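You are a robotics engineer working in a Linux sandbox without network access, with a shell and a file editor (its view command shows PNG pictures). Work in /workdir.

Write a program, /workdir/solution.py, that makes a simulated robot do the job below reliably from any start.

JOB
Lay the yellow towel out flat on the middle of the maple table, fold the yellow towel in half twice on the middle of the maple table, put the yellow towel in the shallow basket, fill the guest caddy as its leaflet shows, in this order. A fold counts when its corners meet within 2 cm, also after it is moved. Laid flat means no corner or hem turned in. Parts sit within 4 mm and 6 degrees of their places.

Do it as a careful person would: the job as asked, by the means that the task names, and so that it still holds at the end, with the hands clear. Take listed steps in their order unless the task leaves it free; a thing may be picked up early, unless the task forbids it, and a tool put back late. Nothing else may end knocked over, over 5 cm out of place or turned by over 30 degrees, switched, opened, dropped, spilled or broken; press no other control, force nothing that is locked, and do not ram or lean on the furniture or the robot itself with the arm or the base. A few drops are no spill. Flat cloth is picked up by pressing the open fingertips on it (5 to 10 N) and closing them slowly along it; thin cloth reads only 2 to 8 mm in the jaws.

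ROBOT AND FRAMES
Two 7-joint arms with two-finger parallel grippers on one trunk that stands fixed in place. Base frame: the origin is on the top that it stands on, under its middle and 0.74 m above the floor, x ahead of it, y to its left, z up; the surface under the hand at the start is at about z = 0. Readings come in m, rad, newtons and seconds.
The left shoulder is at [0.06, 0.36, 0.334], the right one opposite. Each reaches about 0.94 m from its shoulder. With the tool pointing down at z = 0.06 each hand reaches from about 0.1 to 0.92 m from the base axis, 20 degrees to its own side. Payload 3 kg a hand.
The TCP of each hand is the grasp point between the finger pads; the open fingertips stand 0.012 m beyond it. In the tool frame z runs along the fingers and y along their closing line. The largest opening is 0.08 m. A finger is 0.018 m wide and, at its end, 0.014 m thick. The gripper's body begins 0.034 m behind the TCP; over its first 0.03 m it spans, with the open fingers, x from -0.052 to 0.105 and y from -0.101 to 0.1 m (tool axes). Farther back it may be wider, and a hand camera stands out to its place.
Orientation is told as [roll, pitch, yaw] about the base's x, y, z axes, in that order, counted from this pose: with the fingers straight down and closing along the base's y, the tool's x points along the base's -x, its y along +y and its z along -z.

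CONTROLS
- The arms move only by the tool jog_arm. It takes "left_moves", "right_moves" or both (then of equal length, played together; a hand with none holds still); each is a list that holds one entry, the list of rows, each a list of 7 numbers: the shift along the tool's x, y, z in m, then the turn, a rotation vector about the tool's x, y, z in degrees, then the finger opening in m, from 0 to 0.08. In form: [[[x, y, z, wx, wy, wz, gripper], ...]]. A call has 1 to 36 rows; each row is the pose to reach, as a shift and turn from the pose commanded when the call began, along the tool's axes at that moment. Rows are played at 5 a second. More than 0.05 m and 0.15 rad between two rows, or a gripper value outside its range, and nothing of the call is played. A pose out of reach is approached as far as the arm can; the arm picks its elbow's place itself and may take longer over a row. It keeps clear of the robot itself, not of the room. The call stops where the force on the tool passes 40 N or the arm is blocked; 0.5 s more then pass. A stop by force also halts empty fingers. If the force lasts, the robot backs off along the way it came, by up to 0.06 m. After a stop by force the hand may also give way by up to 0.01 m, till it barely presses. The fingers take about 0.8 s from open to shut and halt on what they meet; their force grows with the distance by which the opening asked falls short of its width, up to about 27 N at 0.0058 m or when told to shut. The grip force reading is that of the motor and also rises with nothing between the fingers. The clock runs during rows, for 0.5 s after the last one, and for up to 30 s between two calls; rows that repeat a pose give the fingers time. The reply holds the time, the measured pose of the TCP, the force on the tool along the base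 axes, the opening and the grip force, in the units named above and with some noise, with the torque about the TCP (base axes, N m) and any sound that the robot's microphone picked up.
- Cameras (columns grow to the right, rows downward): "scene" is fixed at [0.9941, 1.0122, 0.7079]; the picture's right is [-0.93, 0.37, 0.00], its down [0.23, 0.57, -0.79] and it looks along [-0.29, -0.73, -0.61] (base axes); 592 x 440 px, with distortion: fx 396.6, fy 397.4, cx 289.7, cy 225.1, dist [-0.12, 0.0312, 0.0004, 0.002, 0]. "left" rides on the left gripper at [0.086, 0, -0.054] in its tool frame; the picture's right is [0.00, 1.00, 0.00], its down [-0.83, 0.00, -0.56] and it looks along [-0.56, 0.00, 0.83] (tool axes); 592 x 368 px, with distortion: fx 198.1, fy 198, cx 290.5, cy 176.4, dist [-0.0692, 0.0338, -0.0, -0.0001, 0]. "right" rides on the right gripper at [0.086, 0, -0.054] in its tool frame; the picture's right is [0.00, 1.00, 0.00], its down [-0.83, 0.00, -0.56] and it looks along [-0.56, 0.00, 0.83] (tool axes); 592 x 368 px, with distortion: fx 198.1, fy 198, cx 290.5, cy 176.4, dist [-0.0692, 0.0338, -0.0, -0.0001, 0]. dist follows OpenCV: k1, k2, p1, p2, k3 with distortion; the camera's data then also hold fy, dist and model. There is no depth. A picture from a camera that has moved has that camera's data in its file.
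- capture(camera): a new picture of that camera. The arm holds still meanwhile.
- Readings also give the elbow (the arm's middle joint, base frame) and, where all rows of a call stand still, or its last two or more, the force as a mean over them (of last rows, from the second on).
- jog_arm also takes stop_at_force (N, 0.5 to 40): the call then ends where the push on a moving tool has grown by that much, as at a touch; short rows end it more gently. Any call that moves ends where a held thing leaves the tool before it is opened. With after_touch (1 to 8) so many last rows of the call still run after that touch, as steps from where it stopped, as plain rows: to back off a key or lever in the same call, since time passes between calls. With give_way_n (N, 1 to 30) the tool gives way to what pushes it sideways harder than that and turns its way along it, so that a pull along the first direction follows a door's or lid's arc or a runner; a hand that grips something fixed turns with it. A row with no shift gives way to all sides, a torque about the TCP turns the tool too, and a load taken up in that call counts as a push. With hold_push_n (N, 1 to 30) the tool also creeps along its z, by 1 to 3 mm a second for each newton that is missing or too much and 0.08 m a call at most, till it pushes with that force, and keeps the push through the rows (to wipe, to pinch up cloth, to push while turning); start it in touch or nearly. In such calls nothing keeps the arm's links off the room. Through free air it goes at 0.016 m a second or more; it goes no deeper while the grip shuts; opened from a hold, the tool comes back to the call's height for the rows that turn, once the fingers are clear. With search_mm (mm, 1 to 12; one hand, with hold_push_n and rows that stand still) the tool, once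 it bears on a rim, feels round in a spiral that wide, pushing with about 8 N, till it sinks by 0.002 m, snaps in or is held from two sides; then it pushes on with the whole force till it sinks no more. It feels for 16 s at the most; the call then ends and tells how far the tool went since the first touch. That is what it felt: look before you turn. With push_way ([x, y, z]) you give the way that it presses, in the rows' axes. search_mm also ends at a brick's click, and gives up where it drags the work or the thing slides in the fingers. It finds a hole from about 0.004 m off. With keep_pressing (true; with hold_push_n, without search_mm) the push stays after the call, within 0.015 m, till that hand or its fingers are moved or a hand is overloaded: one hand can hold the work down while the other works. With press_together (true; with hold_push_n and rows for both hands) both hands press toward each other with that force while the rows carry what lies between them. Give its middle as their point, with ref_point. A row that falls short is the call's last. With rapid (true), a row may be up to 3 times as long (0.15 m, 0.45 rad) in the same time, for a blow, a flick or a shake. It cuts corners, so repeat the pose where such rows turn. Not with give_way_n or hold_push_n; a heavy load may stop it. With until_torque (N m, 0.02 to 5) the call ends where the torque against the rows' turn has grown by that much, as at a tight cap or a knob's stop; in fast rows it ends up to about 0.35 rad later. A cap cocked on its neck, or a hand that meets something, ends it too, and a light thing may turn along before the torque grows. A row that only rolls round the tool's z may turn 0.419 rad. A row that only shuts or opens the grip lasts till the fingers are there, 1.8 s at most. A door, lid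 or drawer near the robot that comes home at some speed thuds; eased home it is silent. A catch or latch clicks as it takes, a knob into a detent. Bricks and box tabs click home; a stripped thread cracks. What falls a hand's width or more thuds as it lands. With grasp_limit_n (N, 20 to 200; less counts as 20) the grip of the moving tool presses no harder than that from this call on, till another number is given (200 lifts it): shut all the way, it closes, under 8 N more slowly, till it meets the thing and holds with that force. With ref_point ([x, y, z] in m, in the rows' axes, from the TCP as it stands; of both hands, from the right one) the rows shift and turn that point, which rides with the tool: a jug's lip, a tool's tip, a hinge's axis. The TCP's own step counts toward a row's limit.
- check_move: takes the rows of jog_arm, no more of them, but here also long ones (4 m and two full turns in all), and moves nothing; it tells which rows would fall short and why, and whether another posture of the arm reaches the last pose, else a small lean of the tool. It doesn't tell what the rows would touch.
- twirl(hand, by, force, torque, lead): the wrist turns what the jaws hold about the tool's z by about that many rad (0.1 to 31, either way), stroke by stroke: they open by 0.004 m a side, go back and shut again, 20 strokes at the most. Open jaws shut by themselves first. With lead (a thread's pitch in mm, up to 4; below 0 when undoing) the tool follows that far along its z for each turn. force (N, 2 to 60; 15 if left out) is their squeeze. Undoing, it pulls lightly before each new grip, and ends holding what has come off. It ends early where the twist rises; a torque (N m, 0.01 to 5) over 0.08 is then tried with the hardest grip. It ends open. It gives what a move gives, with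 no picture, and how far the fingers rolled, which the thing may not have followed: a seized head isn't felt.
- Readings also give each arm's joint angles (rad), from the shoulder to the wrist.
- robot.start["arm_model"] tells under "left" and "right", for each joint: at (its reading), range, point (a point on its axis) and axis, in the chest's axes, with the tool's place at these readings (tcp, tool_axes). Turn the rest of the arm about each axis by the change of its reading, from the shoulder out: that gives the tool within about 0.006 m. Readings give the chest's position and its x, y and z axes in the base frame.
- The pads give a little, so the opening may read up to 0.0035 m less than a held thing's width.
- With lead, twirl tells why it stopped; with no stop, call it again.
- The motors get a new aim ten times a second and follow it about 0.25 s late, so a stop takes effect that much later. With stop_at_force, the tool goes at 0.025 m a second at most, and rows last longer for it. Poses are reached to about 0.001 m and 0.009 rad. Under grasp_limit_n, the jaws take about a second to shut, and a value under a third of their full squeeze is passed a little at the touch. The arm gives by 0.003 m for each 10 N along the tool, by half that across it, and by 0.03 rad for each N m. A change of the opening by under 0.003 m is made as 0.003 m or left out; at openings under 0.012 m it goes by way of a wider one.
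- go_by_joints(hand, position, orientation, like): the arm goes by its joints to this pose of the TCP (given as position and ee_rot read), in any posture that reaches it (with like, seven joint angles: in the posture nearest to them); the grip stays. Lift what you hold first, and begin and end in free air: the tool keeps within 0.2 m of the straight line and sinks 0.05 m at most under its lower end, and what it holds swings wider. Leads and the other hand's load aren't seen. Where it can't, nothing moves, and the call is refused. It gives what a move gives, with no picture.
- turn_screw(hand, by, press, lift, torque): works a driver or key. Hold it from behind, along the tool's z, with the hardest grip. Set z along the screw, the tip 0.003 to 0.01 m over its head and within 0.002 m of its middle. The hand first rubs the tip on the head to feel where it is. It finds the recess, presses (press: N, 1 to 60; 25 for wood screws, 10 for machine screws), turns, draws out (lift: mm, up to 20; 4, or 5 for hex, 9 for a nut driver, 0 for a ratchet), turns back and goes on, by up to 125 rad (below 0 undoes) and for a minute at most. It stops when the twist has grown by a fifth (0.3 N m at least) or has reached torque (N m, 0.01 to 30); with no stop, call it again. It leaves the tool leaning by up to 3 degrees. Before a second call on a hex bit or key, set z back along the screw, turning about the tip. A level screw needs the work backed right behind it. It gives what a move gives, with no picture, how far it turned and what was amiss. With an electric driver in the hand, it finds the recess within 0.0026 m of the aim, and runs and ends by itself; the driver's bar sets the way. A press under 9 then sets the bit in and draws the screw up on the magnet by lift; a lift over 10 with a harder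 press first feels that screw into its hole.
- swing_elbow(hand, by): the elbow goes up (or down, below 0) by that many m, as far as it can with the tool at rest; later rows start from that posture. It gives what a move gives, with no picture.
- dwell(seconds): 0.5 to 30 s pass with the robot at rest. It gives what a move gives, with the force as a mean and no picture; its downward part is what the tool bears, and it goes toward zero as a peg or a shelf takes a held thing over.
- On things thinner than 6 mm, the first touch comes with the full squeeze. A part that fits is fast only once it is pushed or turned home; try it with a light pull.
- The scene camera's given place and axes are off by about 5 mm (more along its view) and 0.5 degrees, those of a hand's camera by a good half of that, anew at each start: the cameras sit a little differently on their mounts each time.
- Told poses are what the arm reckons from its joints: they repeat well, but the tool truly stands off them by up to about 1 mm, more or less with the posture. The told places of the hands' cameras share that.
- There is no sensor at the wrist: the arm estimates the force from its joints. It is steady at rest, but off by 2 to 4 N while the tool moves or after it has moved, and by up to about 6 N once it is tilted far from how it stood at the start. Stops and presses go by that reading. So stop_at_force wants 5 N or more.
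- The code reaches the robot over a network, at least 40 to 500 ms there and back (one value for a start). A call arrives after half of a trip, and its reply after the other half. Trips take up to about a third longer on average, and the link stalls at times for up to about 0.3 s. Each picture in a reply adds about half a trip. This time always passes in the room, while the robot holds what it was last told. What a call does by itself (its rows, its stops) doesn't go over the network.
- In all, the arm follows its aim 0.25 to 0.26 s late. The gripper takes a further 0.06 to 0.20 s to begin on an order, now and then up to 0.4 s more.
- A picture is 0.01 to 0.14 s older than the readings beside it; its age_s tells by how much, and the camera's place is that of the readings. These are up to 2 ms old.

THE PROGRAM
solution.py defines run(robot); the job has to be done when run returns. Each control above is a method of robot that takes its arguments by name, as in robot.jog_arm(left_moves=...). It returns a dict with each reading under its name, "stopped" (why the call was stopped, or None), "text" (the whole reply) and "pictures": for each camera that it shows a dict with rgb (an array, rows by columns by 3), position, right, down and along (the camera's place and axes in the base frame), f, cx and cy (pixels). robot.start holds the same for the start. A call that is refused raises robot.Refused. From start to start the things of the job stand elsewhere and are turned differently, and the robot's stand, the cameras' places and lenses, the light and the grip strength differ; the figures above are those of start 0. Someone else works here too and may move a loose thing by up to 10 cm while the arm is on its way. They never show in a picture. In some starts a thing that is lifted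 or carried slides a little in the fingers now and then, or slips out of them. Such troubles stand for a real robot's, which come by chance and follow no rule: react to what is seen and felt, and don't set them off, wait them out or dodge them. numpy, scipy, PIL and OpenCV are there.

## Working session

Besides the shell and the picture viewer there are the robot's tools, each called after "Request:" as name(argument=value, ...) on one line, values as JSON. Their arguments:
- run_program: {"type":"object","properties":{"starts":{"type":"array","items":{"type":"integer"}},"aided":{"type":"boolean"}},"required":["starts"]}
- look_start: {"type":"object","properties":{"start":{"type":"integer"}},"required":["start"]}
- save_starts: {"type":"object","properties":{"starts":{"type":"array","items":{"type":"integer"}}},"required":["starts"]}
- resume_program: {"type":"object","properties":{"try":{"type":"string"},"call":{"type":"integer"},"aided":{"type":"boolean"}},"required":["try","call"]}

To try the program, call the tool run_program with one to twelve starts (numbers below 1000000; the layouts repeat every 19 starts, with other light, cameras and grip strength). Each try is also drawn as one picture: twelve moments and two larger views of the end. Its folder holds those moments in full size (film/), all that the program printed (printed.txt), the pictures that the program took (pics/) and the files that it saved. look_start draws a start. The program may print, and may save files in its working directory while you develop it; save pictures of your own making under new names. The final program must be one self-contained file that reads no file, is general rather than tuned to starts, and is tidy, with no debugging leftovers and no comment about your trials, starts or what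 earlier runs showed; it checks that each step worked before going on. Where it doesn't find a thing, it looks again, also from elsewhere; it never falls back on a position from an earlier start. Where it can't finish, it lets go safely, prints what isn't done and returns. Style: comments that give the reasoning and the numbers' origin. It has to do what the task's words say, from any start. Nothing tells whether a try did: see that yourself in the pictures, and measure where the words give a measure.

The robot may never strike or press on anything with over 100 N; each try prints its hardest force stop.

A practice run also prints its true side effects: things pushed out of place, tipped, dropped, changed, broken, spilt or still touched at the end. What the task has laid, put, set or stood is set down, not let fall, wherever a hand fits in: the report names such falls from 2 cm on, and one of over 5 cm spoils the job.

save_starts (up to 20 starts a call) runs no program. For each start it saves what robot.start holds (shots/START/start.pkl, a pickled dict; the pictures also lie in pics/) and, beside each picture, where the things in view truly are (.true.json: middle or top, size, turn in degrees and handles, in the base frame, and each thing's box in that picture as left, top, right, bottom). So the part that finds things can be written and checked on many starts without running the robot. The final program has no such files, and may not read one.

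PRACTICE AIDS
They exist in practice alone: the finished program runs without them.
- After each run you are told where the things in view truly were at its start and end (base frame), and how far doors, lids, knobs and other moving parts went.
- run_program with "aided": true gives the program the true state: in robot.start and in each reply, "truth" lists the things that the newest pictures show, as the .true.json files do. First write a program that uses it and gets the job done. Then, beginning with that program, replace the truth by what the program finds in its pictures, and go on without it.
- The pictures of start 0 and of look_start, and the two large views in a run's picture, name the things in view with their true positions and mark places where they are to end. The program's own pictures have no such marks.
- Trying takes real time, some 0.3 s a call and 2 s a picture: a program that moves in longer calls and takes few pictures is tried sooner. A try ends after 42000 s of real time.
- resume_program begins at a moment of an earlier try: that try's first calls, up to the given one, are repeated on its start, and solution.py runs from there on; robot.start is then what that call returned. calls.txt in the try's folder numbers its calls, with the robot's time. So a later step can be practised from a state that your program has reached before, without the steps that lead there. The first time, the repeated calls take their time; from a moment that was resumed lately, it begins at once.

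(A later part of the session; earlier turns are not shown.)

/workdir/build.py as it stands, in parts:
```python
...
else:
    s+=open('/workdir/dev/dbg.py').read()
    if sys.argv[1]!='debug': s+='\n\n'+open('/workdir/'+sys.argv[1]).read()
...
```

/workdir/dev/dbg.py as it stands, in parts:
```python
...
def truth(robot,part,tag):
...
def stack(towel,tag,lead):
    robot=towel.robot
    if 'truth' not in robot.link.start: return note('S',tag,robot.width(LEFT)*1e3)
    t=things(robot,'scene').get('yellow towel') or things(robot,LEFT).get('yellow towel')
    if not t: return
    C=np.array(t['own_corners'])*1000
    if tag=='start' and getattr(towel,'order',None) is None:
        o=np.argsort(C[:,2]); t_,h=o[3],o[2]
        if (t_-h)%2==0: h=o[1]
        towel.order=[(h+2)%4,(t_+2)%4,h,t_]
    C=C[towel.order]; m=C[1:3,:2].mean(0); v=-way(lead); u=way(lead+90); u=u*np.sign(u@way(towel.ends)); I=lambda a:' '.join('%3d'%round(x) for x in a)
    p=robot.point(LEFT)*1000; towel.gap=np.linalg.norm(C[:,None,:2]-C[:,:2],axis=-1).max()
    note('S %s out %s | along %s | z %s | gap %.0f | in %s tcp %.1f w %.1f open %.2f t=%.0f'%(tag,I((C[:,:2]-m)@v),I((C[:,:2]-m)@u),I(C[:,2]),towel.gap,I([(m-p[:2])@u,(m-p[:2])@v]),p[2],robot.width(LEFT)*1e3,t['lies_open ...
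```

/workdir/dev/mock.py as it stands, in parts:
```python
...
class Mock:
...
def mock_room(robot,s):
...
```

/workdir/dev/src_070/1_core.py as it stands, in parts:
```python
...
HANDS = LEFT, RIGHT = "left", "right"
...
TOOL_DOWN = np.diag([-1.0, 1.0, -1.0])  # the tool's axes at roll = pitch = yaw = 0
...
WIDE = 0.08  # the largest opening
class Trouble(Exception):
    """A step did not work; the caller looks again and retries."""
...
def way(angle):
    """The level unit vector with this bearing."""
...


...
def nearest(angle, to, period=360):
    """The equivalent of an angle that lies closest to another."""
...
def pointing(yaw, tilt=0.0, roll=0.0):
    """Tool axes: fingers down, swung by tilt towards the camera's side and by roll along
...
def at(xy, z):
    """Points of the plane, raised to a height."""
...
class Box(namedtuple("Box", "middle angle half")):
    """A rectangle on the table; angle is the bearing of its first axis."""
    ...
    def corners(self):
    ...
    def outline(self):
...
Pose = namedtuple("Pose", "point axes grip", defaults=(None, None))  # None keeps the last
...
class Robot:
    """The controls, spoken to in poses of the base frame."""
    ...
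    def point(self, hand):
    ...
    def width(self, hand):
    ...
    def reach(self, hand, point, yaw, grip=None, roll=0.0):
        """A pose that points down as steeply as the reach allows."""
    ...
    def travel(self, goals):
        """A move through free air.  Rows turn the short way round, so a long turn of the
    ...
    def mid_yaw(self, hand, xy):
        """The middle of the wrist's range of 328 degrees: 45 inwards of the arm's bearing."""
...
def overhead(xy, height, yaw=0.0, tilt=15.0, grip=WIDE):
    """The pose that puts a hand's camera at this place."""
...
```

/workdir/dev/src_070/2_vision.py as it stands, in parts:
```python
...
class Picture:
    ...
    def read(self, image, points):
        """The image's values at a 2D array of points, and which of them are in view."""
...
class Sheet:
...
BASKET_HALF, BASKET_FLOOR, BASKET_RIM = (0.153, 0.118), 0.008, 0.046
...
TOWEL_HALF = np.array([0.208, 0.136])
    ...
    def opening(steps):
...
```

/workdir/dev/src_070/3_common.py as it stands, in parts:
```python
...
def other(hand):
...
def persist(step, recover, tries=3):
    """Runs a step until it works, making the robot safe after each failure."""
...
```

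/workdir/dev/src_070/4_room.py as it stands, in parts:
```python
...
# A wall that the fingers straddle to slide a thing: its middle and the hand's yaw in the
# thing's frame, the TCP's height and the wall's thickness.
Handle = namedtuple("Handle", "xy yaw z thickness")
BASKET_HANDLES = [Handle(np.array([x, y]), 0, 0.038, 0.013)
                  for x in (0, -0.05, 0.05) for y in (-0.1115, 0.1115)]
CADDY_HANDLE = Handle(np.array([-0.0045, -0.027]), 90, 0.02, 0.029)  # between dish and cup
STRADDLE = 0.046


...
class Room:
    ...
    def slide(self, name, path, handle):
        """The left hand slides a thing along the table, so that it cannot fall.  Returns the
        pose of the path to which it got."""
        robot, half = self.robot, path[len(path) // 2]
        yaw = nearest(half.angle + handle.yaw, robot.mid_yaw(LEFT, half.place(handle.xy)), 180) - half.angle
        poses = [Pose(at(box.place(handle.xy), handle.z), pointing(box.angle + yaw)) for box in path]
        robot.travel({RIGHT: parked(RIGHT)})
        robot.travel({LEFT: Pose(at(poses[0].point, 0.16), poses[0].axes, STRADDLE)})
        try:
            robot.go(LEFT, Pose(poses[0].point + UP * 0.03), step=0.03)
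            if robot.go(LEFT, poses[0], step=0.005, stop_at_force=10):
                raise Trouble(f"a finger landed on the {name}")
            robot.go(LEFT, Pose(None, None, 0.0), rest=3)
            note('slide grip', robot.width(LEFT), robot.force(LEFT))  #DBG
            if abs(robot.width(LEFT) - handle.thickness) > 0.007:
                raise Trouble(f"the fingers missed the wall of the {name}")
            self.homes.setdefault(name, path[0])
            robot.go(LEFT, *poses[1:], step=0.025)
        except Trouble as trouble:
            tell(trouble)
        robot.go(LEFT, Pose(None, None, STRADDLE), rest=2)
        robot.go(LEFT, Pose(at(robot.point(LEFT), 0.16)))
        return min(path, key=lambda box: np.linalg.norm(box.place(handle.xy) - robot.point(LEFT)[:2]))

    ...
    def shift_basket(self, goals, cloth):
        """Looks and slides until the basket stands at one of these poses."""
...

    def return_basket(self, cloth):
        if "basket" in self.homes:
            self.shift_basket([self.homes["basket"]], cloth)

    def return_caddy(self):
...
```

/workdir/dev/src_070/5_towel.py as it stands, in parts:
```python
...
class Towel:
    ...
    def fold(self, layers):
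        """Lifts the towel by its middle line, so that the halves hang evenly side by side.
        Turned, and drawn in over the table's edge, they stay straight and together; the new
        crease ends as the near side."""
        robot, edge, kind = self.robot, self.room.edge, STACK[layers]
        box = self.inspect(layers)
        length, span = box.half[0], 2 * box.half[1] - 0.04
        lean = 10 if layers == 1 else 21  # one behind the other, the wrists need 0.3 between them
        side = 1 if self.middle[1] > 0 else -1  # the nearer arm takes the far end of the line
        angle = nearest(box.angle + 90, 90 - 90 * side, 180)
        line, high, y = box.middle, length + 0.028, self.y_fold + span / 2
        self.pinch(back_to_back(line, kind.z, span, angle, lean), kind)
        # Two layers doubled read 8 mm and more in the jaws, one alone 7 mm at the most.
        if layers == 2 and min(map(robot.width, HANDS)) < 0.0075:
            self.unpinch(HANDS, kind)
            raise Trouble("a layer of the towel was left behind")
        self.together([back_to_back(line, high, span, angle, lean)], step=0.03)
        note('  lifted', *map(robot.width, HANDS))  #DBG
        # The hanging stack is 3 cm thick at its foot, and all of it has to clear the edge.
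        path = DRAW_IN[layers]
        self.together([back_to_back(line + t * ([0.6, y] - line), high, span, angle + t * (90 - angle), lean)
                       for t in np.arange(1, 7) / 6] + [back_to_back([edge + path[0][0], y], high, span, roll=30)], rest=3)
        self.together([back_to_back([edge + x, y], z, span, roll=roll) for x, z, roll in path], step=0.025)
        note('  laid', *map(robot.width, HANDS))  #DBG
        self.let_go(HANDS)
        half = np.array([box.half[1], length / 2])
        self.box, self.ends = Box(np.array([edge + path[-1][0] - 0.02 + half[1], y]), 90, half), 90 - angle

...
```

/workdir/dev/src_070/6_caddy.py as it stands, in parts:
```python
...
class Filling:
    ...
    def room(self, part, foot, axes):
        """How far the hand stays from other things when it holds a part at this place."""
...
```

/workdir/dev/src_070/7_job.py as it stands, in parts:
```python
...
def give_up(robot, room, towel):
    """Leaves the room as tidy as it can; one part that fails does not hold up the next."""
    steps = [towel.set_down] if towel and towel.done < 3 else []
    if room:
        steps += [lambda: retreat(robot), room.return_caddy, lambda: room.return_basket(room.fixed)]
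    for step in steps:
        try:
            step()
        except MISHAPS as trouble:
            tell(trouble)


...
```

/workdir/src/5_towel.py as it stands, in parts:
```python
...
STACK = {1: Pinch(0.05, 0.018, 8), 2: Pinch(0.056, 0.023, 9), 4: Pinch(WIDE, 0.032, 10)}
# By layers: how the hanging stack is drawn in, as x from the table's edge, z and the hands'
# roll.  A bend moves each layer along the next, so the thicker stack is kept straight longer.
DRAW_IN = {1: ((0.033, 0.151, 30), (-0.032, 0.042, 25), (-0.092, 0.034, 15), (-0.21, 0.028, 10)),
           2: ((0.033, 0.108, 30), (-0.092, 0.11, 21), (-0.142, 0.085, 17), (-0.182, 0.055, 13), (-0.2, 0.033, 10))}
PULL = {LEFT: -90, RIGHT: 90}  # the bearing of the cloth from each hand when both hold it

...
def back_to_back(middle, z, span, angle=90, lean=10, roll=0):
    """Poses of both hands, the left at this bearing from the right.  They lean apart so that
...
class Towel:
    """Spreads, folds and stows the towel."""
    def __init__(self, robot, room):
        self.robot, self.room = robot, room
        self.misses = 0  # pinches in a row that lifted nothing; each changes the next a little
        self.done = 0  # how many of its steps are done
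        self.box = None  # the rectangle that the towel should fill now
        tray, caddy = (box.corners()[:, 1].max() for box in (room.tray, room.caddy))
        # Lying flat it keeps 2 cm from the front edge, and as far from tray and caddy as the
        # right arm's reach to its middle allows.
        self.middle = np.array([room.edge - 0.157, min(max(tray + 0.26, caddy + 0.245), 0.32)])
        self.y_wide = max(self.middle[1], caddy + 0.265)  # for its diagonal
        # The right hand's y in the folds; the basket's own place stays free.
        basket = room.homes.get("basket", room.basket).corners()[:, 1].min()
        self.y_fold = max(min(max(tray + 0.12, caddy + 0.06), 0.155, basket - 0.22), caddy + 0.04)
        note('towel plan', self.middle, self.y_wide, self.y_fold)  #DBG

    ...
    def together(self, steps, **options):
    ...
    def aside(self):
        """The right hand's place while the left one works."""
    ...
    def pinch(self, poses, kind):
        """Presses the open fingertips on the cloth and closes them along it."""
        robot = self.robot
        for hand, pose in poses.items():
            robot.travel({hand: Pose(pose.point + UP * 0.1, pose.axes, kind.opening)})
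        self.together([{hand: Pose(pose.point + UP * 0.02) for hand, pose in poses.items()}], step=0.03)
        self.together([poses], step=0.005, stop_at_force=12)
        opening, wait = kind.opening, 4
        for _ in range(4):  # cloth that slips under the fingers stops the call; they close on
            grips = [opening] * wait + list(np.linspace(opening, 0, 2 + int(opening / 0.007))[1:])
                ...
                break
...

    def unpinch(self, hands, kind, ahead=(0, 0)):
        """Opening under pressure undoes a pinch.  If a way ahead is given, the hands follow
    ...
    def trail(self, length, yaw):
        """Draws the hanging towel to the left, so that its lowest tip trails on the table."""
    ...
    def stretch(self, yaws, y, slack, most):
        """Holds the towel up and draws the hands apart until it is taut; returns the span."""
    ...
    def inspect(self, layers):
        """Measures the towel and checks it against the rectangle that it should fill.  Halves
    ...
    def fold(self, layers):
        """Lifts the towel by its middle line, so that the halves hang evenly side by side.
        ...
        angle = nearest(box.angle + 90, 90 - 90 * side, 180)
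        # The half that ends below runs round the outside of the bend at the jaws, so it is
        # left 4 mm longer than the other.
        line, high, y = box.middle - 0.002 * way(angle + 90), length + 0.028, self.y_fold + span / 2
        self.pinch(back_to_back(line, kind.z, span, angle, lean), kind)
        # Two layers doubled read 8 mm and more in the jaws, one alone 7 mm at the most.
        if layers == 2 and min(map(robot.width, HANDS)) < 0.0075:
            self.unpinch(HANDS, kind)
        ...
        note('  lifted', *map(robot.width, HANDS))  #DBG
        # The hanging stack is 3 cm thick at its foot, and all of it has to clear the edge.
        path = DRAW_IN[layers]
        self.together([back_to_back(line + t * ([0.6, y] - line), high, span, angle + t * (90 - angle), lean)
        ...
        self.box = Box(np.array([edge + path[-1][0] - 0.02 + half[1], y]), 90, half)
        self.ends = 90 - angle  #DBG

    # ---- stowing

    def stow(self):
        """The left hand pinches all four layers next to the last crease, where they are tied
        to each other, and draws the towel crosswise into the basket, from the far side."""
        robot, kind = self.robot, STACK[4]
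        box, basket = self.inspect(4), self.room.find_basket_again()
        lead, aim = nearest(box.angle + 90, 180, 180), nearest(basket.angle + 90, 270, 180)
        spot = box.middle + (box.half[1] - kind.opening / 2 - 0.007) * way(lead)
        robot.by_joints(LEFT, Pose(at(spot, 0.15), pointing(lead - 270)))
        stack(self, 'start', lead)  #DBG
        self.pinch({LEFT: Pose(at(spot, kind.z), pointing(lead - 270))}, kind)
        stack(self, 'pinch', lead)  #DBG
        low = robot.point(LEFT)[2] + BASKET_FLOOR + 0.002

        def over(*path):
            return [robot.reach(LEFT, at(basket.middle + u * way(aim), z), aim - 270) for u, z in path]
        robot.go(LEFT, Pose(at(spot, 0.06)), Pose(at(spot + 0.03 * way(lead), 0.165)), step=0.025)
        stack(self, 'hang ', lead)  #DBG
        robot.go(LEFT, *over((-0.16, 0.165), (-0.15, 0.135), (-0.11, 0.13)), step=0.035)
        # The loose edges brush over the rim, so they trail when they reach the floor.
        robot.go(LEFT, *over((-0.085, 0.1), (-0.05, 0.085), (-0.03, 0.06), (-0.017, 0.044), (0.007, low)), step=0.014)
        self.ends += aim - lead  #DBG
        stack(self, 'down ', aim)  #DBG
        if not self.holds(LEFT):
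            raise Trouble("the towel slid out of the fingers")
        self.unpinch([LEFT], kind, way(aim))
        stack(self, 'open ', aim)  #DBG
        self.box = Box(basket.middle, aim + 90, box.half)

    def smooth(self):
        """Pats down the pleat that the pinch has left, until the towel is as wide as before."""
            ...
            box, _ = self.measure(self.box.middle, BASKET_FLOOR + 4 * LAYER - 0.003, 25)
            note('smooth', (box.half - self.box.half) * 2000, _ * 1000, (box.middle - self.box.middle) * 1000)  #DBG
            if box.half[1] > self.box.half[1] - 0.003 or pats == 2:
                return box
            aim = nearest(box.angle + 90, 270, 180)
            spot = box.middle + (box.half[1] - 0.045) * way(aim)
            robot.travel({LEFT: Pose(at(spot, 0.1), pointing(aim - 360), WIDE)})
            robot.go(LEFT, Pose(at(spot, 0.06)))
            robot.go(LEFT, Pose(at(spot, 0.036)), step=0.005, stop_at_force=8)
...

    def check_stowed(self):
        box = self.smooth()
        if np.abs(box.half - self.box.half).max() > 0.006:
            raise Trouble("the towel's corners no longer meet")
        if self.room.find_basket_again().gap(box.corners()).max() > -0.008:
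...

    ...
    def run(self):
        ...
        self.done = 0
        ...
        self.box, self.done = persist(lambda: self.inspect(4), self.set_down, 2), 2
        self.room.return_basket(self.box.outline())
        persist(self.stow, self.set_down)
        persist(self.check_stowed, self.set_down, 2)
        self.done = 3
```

```bash
cd /workdir; python3 dev/t29.py 058 067 | cut -c1-100; grep -v merit runs/071_start802/log.txt | grep -m1 -A6 "^check 2" | cut -c1-200; python3 - <<'E'
import sys; sys.path.insert(0,'/workdir/dev'); import lay2, numpy as np
for s in range(19):
    t=lay2.truth(s); ym=t['middle of the maple table']['top'][1]
    L=t.get('guest caddy leaflet'); T=t['gray toiletry tray']
    print(s,ym,'tray',np.round(np.array(T['centre'][:2])-[0,ym],3),T['yaw'],'leaf',L and (np.round(np.array(L['centre'])-[0,ym,0],3),L['yaw'],L.get('size')))
E
```

```text
399 shift 2 pinch-lower 2 inset [14 15] w [6.8 8.1] -> 0.26
399 shift 2 pinch-lower 0 inset [13 17] w [8.6 8.6] -> 18
400 shift 2 pinch-lower 2 inset [19 19] w [8.8 8.1] -> 0.26
400 shift -4 pinch-lower -2 inset [15 16] w [8.8 7.9] -> 19
401 shift -0 pinch-lower -4 inset [22 22] w [7.4 8. ] -> 89
401 shift -10 pinch-lower -6 inset [23 15] w [8. 8.] -> 88
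402 shift 4 pinch-lower 4 inset [17 17] w [9.5 8.6] -> 22
403 shift -3 pinch-lower -3 inset [14 17] w [9.1 8.6] -> 20
404 shift -2 pinch-lower -0 inset [17 19] w [9.2 8.7] -> 20
405 shift 3 pinch-lower 2 inset [18 19] w [9.  7.8] -> 14
406 shift 4 pinch-lower 4 inset [17 18] w [6.2 8.9] -> [1,9]
406 shift 1 pinch-lower 2 inset [12 18] w [8.4 7.7] -> 14
408 shift 0 pinch-lower 2 inset [14 14] w [10.   8.8] -> 20
408 shift 2 pinch-lower 2 inset [15 15] w [ 9.2 10.5] -> 19
412 shift 0 pinch-lower 1 inset [13 14] w [8.8 8. ] -> 19
414 shift 2 pinch-lower 2 inset [18 18] w [11.1  9.2] -> 14
415 shift 2 pinch-lower 1 inset [17 19] w [8.6 8.6] -> 19
600 shift 9 pinch-lower 4 inset [16 19] w [7.7 9.5] -> 21
601 shift 10 pinch-lower 3 inset [16 18] w [ 8.6 11.3] -> 20
602 shift 6 pinch-lower 2 inset [10 15] w [4.8 7.8] -> ['  lifted 14 0.0044 0.0078\n', 'Trouble: a l
603 shift 7 pinch-lower 4 inset [17 20] w [ 8.9 10. ] -> 22
604 shift -2 pinch-lower 2 inset [17 18] w [10.5  9.9] -> 15
604 shift -5 pinch-lower -3 inset [15 18] w [6.5 8.2] -> ['  lifted 10 0.0078 0.0058\n', 'Trouble: a
605 shift 10 pinch-lower 7 inset [10 18] w [8.6 8.3] -> [-1,5]
605 shift 3 pinch-lower 3 inset [15 19] w [ 7.9 12.5] -> 27
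606 shift 6 pinch-lower 2 inset [16 18] w [ 9.9 11.2] -> 13
607 shift 8 pinch-lower 3 inset [16 18] w [7.7 9.1] -> 23
608 shift 10 pinch-lower 6 inset [14 18] w [ 7.6 13.7] -> [-1,7]
609 shift 10 pinch-lower 5 inset [16 20] w [9.2 8.8] -> 20
609 shift 6 pinch-lower 1 inset [19 18] w [ 7.5 10.5] -> 24
610 shift 8 pinch-lower 3 inset [17 19] w [ 9. 13.] -> 23
611 shift 14 pinch-lower 4 inset [14 19] w [9.3 8.8] -> 22
check 2 [0.4,5.4] 5.353 [0.622,0.218] 90.02
 pinched m0 [705.8,216.7,20.6,8.5,-180.2] [540.1,217.9,20.1,8.5,0.5]
  lifted 0.0077 0.0085
  laid 0.0043 0.0075
look t=259/872 a0.30 218x170@610,170,93 f35 [[655,281,3],[635,177,2],[712,187,3],[659,284,9]] 0.32 
look t=268/881 a0.31 218x176@612,171,91 f42 [[655,281,3],[635,177,2],[712,187,3],[659,284,9]] 0.32 
check 4 [8.2,32.7] 38.24 [0.611,0.17] 91.69
0 0.18 tray [ 0.444 -0.357] 91.0 leaf None
1 0.28 tray [ 0.453 -0.379] 78.0 leaf None
2 0.28 tray [ 0.452 -0.352] 90.0 leaf (array([ 0.216, -0.245,  0.133]), 98.0, [0.42, 0.193, 0.265])
3 0.18 tray [ 0.46 -0.35] 93.0 leaf (array([ 0.198, -0.256,  0.133]), 98.0, [0.42, 0.193, 0.265])
4 0.23 tray [ 0.45 -0.37] 96.0 leaf None
5 0.33 tray [ 0.445 -0.357] 95.0 leaf (array([ 0.198, -0.273,  0.133]), 85.0, [0.42, 0.193, 0.265])
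6 0.08 tray [ 0.445 -0.35 ] 90.0 leaf (array([ 0.247, -0.228,  0.133]), 87.0, [0.42, 0.193, 0.265])
7 0.18 tray [ 0.445 -0.35 ] 90.0 leaf None
8 0.18 tray [ 0.447 -0.369] 82.0 leaf (array([ 0.211, -0.226,  0.133]), 97.0, [0.42, 0.193, 0.265])
9 0.33 tray [ 0.448 -0.35 ] 95.0 leaf None
10 0.28 tray [ 0.458 -0.367] 78.0 leaf (array([ 0.226, -0.273,  0.133]), 93.0, [0.42, 0.193, 0.265])
11 0.28 tray [ 0.447 -0.367] 95.0 leaf None
12 0.18 tray [ 0.438 -0.356] 90.0 leaf None
13 0.18 tray [ 0.445 -0.35 ] 90.0 leaf None
14 0.28 tray [ 0.451 -0.371] 93.0 leaf (array([ 0.192, -0.275,  0.133]), 88.0, [0.42, 0.193, 0.265])
15 -0.12 tray [ 0.456 -0.353] 99.0 leaf (array([ 0.235, -0.285,  0.133]), 89.0, [0.42, 0.193, 0.265])
16 0.28 tray [ 0.445 -0.35 ] 90.0 leaf (array([ 0.205, -0.243,  0.133]), 93.0, [0.42, 0.193, 0.265])
17 0.18 tray [ 0.457 -0.354] 88.0 leaf None
18 0.18 tray [ 0.445 -0.35 ] 90.0 leaf None
```

```bash
cd /workdir; cp -r src dev/src_071; python3 - <<'E'
def edit(p,*pairs):
    s=open(p).read()
    for a,b in pairs:
        assert s.count(a)==1,(s.count(a),a); s=s.replace(a,b)
    open(p,'w').write(s)
p='/workdir/src/5_towel.py'; s=open(p).read()
a=s.index('    def stow(self):'); b=s.index('    def smooth(self):')
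s=s[:a]+'''    def stow(self):
        """Both hands pinch all four layers next to the last crease, where they are tied to
        each other, and draw the towel in over the basket's far rim.  Held at both ends it
        stays straight, and the rim makes its loose edges trail."""
        robot, kind, lean = self.robot, STACK[4], 20
        box, basket = self.inspect(4), self.room.basket
        span, aim = 2 * box.half[0] - 0.05, nearest(basket.angle, 90, 180)
        line = box.middle + (box.half[1] - kind.opening / 2 - 0.007) * way(box.angle + 90)
        stack(self, 'start', box.angle + 90)  #DBG
        self.pinch(back_to_back(line, kind.z, span, box.angle, lean), kind)
        stack(self, 'pinch', box.angle + 90)  #DBG
        low = max(robot.point(hand)[2] for hand in HANDS) + BASKET_FLOOR + 0.002

        def over(*path):
            return [back_to_back(basket.middle + u * way(aim - 90), z, span, aim, lean) for u, z in path]
        self.together([back_to_back(line, 0.15, span, box.angle, lean)], step=0.025)
        stack(self, 'hang ', box.angle + 90)  #DBG
        self.together(over((0.15, 0.15), (0.11, 0.12)), step=0.03)
        self.together(over((0.055, 0.085), (0.02, 0.058), (0, 0.043), (-0.02, low)), step=0.014)
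        stack(self, 'down ', aim + 90)  #DBG
        if not all(map(self.holds, HANDS)):
            raise Trouble("the towel slid out of the fingers")
        self.unpinch(HANDS, kind, way(aim + 90))
        stack(self, 'open ', aim + 90)  #DBG
        self.box = box

'''+s[b:]
open(p,'w').write(s)
edit(p,
('''# By layers: how the hanging stack is drawn in, as x from the table's edge, z and the hands'
# roll.  A bend moves each layer along the next, so the thicker stack is kept straight longer.
DRAW_IN = {1: ((0.033, 0.151, 30), (-0.032, 0.042, 25), (-0.092, 0.034, 15), (-0.21, 0.028, 10)),
           2: ((0.033, 0.108, 30), (-0.092, 0.11, 21), (-0.142, 0.085, 17), (-0.182, 0.055, 13), (-0.2, 0.033, 10))}
''','''# By layers: how the hanging stack is drawn in, as x from the table's edge, z and the hands'
# roll.  It is 3 cm thick at its foot, and all of that has to clear the edge at first.
DRAW_IN = {1: ((0.033, 0.151, 30), (-0.032, 0.042, 25), (-0.092, 0.034, 15), (-0.21, 0.028, 10)),
           2: ((0.033, 0.083, 30), (-0.032, 0.042, 25), (-0.092, 0.034, 15), (-0.175, 0.032, 10))}
'''),
('''        # The hanging stack is 3 cm thick at its foot, and all of it has to clear the edge.
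''',''),
('''        # The half that ends below runs round the outside of the bend at the jaws, so it is
        # left 4 mm longer than the other.
        line, high, y = box.middle - 0.002 * way(angle + 90), length''','''        line, high, y = box.middle, length'''),
('''read 8 mm and more in the jaws, one alone 7 mm at the most.''','''read about 9 mm in the jaws, one alone 4 to 7 mm.'''),
('< 0.0075:','< 0.007:'),
('''        # The right hand's y in the folds; the basket's own place stays free.
        basket = room.homes.get("basket", room.basket).corners()[:, 1].min()
        self.y_fold = max(min(max(tray + 0.12, caddy + 0.06), 0.155, basket - 0.22), caddy + 0.04)
''','''        # The right hand's y in the folds: clear of tray and caddy, and within its reach.
        self.y_fold = max(min(max(tray + 0.12, caddy + 0.06), 0.155), caddy + 0.04)
'''),
('''        robot = self.robot
        for pats in range(3):
            box, _ = self.measure(self.box.middle,''','''        robot = self.robot
        for pats in range(3):
            box, _ = self.measure(self.room.basket.middle,'''),
('''(box.middle - self.box.middle) * 1000)''','''(box.middle - self.room.basket.middle) * 1000)'''),
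('''            aim = nearest(box.angle + 90, 270, 180)
            spot = box.middle + (box.half[1] - 0.045) * way(aim)
            robot.travel({LEFT: Pose(at(spot, 0.1), pointing(aim - 360), WIDE)})
''','''            aim = nearest(box.angle + 90, self.room.basket.angle + self.crease, 180)
            spot = box.middle + (box.half[1] - 0.045) * way(aim)
            robot.travel({LEFT: Pose(at(spot, 0.1), pointing(nearest(aim, robot.mid_yaw(LEFT, spot), 180)), WIDE)})
'''),
('''        self.box = box

''','''        self.box, self.crease = box, aim + 90 - basket.angle

'''),
('''should fill now
''','''should fill now
        self.crease = None  # the side of the basket to which the last crease points
'''),
('''        self.room.return_basket(self.box.outline())
        persist(self.stow, self.set_down)
''','''        self.room.offer_basket(self.box)
        persist(self.stow, self.set_down)
        self.room.return_basket()
'''),
('''        self.ends = 90 - angle  #DBG
''','''        self.ends, self.order = 90 - angle, None  #DBG
'''),
('''    def check_stowed(self):
        box = self.smooth()
''','''    def check_stowed(self):
        self.ends = self.ends0 + self.room.basket.angle  #DBG
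        box = self.smooth()
'''),
('''        stack(self, 'open ', aim + 90)  #DBG
''','''        stack(self, 'open ', aim + 90); self.ends0 = self.ends - basket.angle  #DBG
'''),
)
edit('/workdir/src/4_room.py',
('''the TCP's height and the wall's thickness.
Handle = namedtuple("Handle", "xy yaw z thickness")
BASKET_HANDLES = [Handle(np.array([x, y]), 0, 0.038, 0.013)''','''the TCP's height, the wall's thickness and the jaws' opening.
Handle = namedtuple("Handle", "xy yaw z thickness opening")
BASKET_HANDLES = [Handle(np.array([x, y]), 0, 0.038, 0.013, 0.04)'''),
('0.02, 0.029)  # between dish and cup\nSTRADDLE = 0.046\n','0.02, 0.029, 0.046)  # between dish and cup\n'),
('poses[0].axes, STRADDLE)','poses[0].axes, handle.opening)'),
('Pose(None, None, STRADDLE)','Pose(None, None, handle.opening)'),
('''    def return_basket(self, cloth):
        if "basket" in self.homes:
            self.shift_basket([self.homes["basket"]], cloth)
''','''    def offer_basket(self, towel):
        """Slides the basket to where both hands reach it: just behind the folded towel, and
        past the leaflet, which stands on the right half of the table."""
        middle = np.array([towel.corners()[:, 0].min() - BASKET_HALF[1] - 0.02, self.y_mid + BASKET_HALF[0]])
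        self.shift_basket([Box(middle, nearest(90, self.basket.angle, 180), self.basket.half)], towel.outline())

    def return_basket(self):
        if "basket" in self.homes:
            self.shift_basket([self.homes["basket"]], self.fixed)
'''))
edit('/workdir/src/7_job.py',('lambda: room.return_basket(room.fixed)','room.return_basket'))
edit('/workdir/dev/dbg.py',("p=robot.point(LEFT)*1000; towel.gap","p=(robot.point(LEFT) if tag=='pat  ' else (robot.point(LEFT)+robot.point(RIGHT))/2)*1000; towel.gap"),("w %.1f open","w %.1f %.1f open"),("robot.width(LEFT)*1e3,t['lies_open']","robot.width(LEFT)*1e3,robot.width(RIGHT)*1e3,t['lies_open']"))
E
python3 build.py final; sed -n 40,60p dev/mock.py
cat > dev/t30.py <<'E'
exec(open('/workdir/dev/mock.py').read())
def note(*a): pass
def stack(*a): pass
import lay2
for s in range(19):
    m=Mock([]); robot=m.R=Robot(m); room=mock_room(robot,s); T=Towel(robot,room); print('layout',s,end=' ')
    oj=m.jog_arm; J=[]; S=[]
    def jog(**k):
        r=oj(**k); J.append(r['left_joint angles']+r['right_joint angles']); S.append([robot.arm[h].stretch(np.array(r[h+'_position']),Rotation.from_euler('xyz',r[h+'_ee_rot']).as_matrix()@TOOL_DOWN) for h in HANDS]); return r
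    m.jog_arm=jog
    def measure(xy,z,yaw=0):
        for turn in (0,180): robot.travel({RIGHT:T.aside(),LEFT:overhead(np.array([xy[0],max(xy[1],-.02)])-0.03*way(yaw-turn),.38,yaw-turn,15,None)})
        return T.box._replace(angle=nearest(T.box.angle,90,180)),0
    T.measure=measure
    try:
        T.box=Box(T.middle,90,TOWEL_HALF); T.fold(1); T.fold(2); b=T.box
        def shift(goals,cloth): room.basket=goals[0]
        room.shift_basket=shift; room.offer_basket(T.box); n=len(J); T.stow(); A=np.array(J[n+4:])
        print('towel',b.middle.round(3),'basket',room.basket.middle.round(3),'j7L %.2f %.2f j7R %.2f %.2f j6 %.2f %.2f j4 %.2f'%(A[:,6].min(),A[:,6].max(),A[:,13].min(),A[:,13].max(),A[:,5].min(),A[:,12].min(),A[:,3].max()),'stretch',np.min(S[n+4:],0).round(3),np.max(S[n+4:],0).round(3))
    except Trouble as e: print(e)
E
sed -i 's/^import lay2$//' dev/t30.py; python3 dev/t30.py | grep -v "^stretch right" | cut -c1-190 | sed 's/stretch right.*//' | head -50
```

```text
unused set() set()
1584 lines
    m=r.caddy.corners()[:,1].max()
    if m>.085: r.caddy=r.caddy._replace(middle=r.caddy.middle-[0,m-.05])
    return r
layout 0 towel [0.613 0.142] basket [0.407 0.333] j7L -2.78 -1.85 j7R -1.49 -0.20 j6 0.40 0.25 j4 2.96 stretch [0.229 0.433] [0.462 0.626]
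layout 1 
no posture right [0.557 0.354 0.15 ] [  0. -20.  90.]
towel [0.613 0.228] basket [0.407 0.433] j7L -2.77 -1.99 j7R -1.27 -0.10 j6 0.47 0.42 j4 2.81 stretch [0.281 0.45 ] [0.457 0.706]
layout 2 
no posture right [0.557 0.354 0.15 ] [  0. -20.  90.]
towel [0.613 0.239] basket [0.407 0.433] j7L -2.77 -2.00 j7R -1.25 -0.10 j6 0.47 0.42 j4 2.81 stretch [0.281 0.451] [0.457 0.706]
layout 3 towel [0.613 0.148] basket [0.407 0.333] j7L -2.78 -1.86 j7R -1.48 -0.25 j6 0.40 0.25 j4 2.96 stretch [0.229 0.427] [0.461 0.626]
layout 4 towel [0.613 0.181] basket [0.407 0.383] j7L -2.78 -1.92 j7R -1.39 -0.18 j6 0.43 0.32 j4 2.89 stretch [0.252 0.436] [0.458 0.665]
layout 5 
no posture right [0.565 0.35  0.15 ] [  0. -20.  90.]
no posture right [0.561 0.377 0.15 ] [  0. -20.  90.]
no posture right [0.557 0.404 0.15 ] [  0. -20.  90.]
no posture right [0.537 0.404 0.135] [  0. -20.  90.]
no posture right [0.517 0.404 0.12 ] [  0. -20.  90.]
no posture right [0.506 0.404 0.113] [  0. -20.  90.]
no posture right [0.495 0.404 0.106] [  0. -20.  90.]
no posture right [0.484 0.404 0.099] [  0. -20.  90.]
no posture right [0.473 0.404 0.092] [  0. -20.  90.]
no posture right [0.462 0.404 0.085] [  0. -20.  90.]
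towel [0.613 0.239] basket [0.407 0.483] j7L -2.77 -2.00 j7R -1.25 -0.06 j6 0.52 0.52 j4 2.71 stretch [0.314 0.46 ] [0.457 0.747]
layout 6 no posture left [0.351 0.312 0.11 ] [  0. -20. -90.]
no posture left [0.351 0.312 0.132] [  0. -20. -90.]
towel [0.613 0.044] basket [0.407 0.233] j7L -2.75 -1.69 j7R -1.73 -0.50 j6 0.35 0.18 j4 2.95 stretch [0.204 0.41 ] [0.484 0.553]
layout 7 towel [0.613 0.173] basket [0.407 0.333] j7L -2.78 -1.90 j7R -1.41 -0.14 j6 0.40 0.25 j4 2.96 stretch [0.229 0.443] [0.458 0.626]
layout 8 towel [0.613 0.134] basket [0.407 0.333] j7L -2.78 -1.84 j7R -1.51 -0.31 j6 0.40 0.25 j4 2.96 stretch [0.229 0.42 ] [0.463 0.626]
layout 9 
no posture right [0.565 0.35  0.15 ] [  0. -20.  90.]
no posture right [0.561 0.377 0.15 ] [  0. -20.  90.]
no posture right [0.557 0.404 0.15 ] [  0. -20.  90.]
no posture right [0.537 0.404 0.135] [  0. -20.  90.]
no posture right [0.517 0.404 0.12 ] [  0. -20.  90.]
no posture right [0.506 0.404 0.113] [  0. -20.  90.]
no posture right [0.495 0.404 0.106] [  0. -20.  90.]
no posture right [0.484 0.404 0.099] [  0. -20.  90.]
no posture right [0.473 0.404 0.092] [  0. -20.  90.]
no posture right [0.462 0.404 0.085] [  0. -20.  90.]
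towel [0.613 0.239] basket [0.407 0.483] j7L -2.77 -2.00 j7R -1.25 -0.06 j6 0.52 0.52 j4 2.71 stretch [0.314 0.46 ] [0.457 0.747]
layout 10 
no posture right [0.557 0.354 0.15 ] [  0. -20.  90.]
towel [0.613 0.239] basket [0.407 0.433] j7L -2.77 -2.00 j7R -1.25 -0.10 j6 0.47 0.42 j4 2.81 stretch [0.281 0.451] [0.457 0.706]
layout 11 
no posture right [0.557 0.354 0.15 ] [  0. -20.  90.]
towel [0.613 0.233] basket [0.407 0.433] j7L -2.77 -1.99 j7R -1.26 -0.11 j6 0.47 0.42 j4 2.81 stretch [0.281 0.448] [0.457 0.706]
layout 12 towel [0.613 0.138] basket [0.407 0.333] j7L -2.78 -1.85 j7R -1.50 -0.30 j6 0.40 0.25 j4 2.96 stretch [0.229 0.421] [0.462 0.626]
layout 13 towel [0.613 0.144] basket [0.407 0.333] j7L -2.78 -1.86 j7R -1.49 -0.26 j6 0.40 0.25 j4 2.96 stretch [0.229 0.425] [0.461 0.626]
layout 14 
no posture right [0.557 0.354 0.15 ] [  0. -20.  90.]
towel [0.613 0.227] basket [0.407 0.433] j7L -2.77 -1.98 j7R -1.28 -0.08 j6 0.47 0.42 j4 2.81 stretch [0.281 0.456] [0.457 0.706]
layout 15 towel [ 0.613 -0.149] basket [0.407 0.033] j7L -2.42 -1.32 j7R -2.24 -0.90 j6 0.24 0.21 j4 2.82 stretch [0.255 0.295] [0.569 0.461]
```

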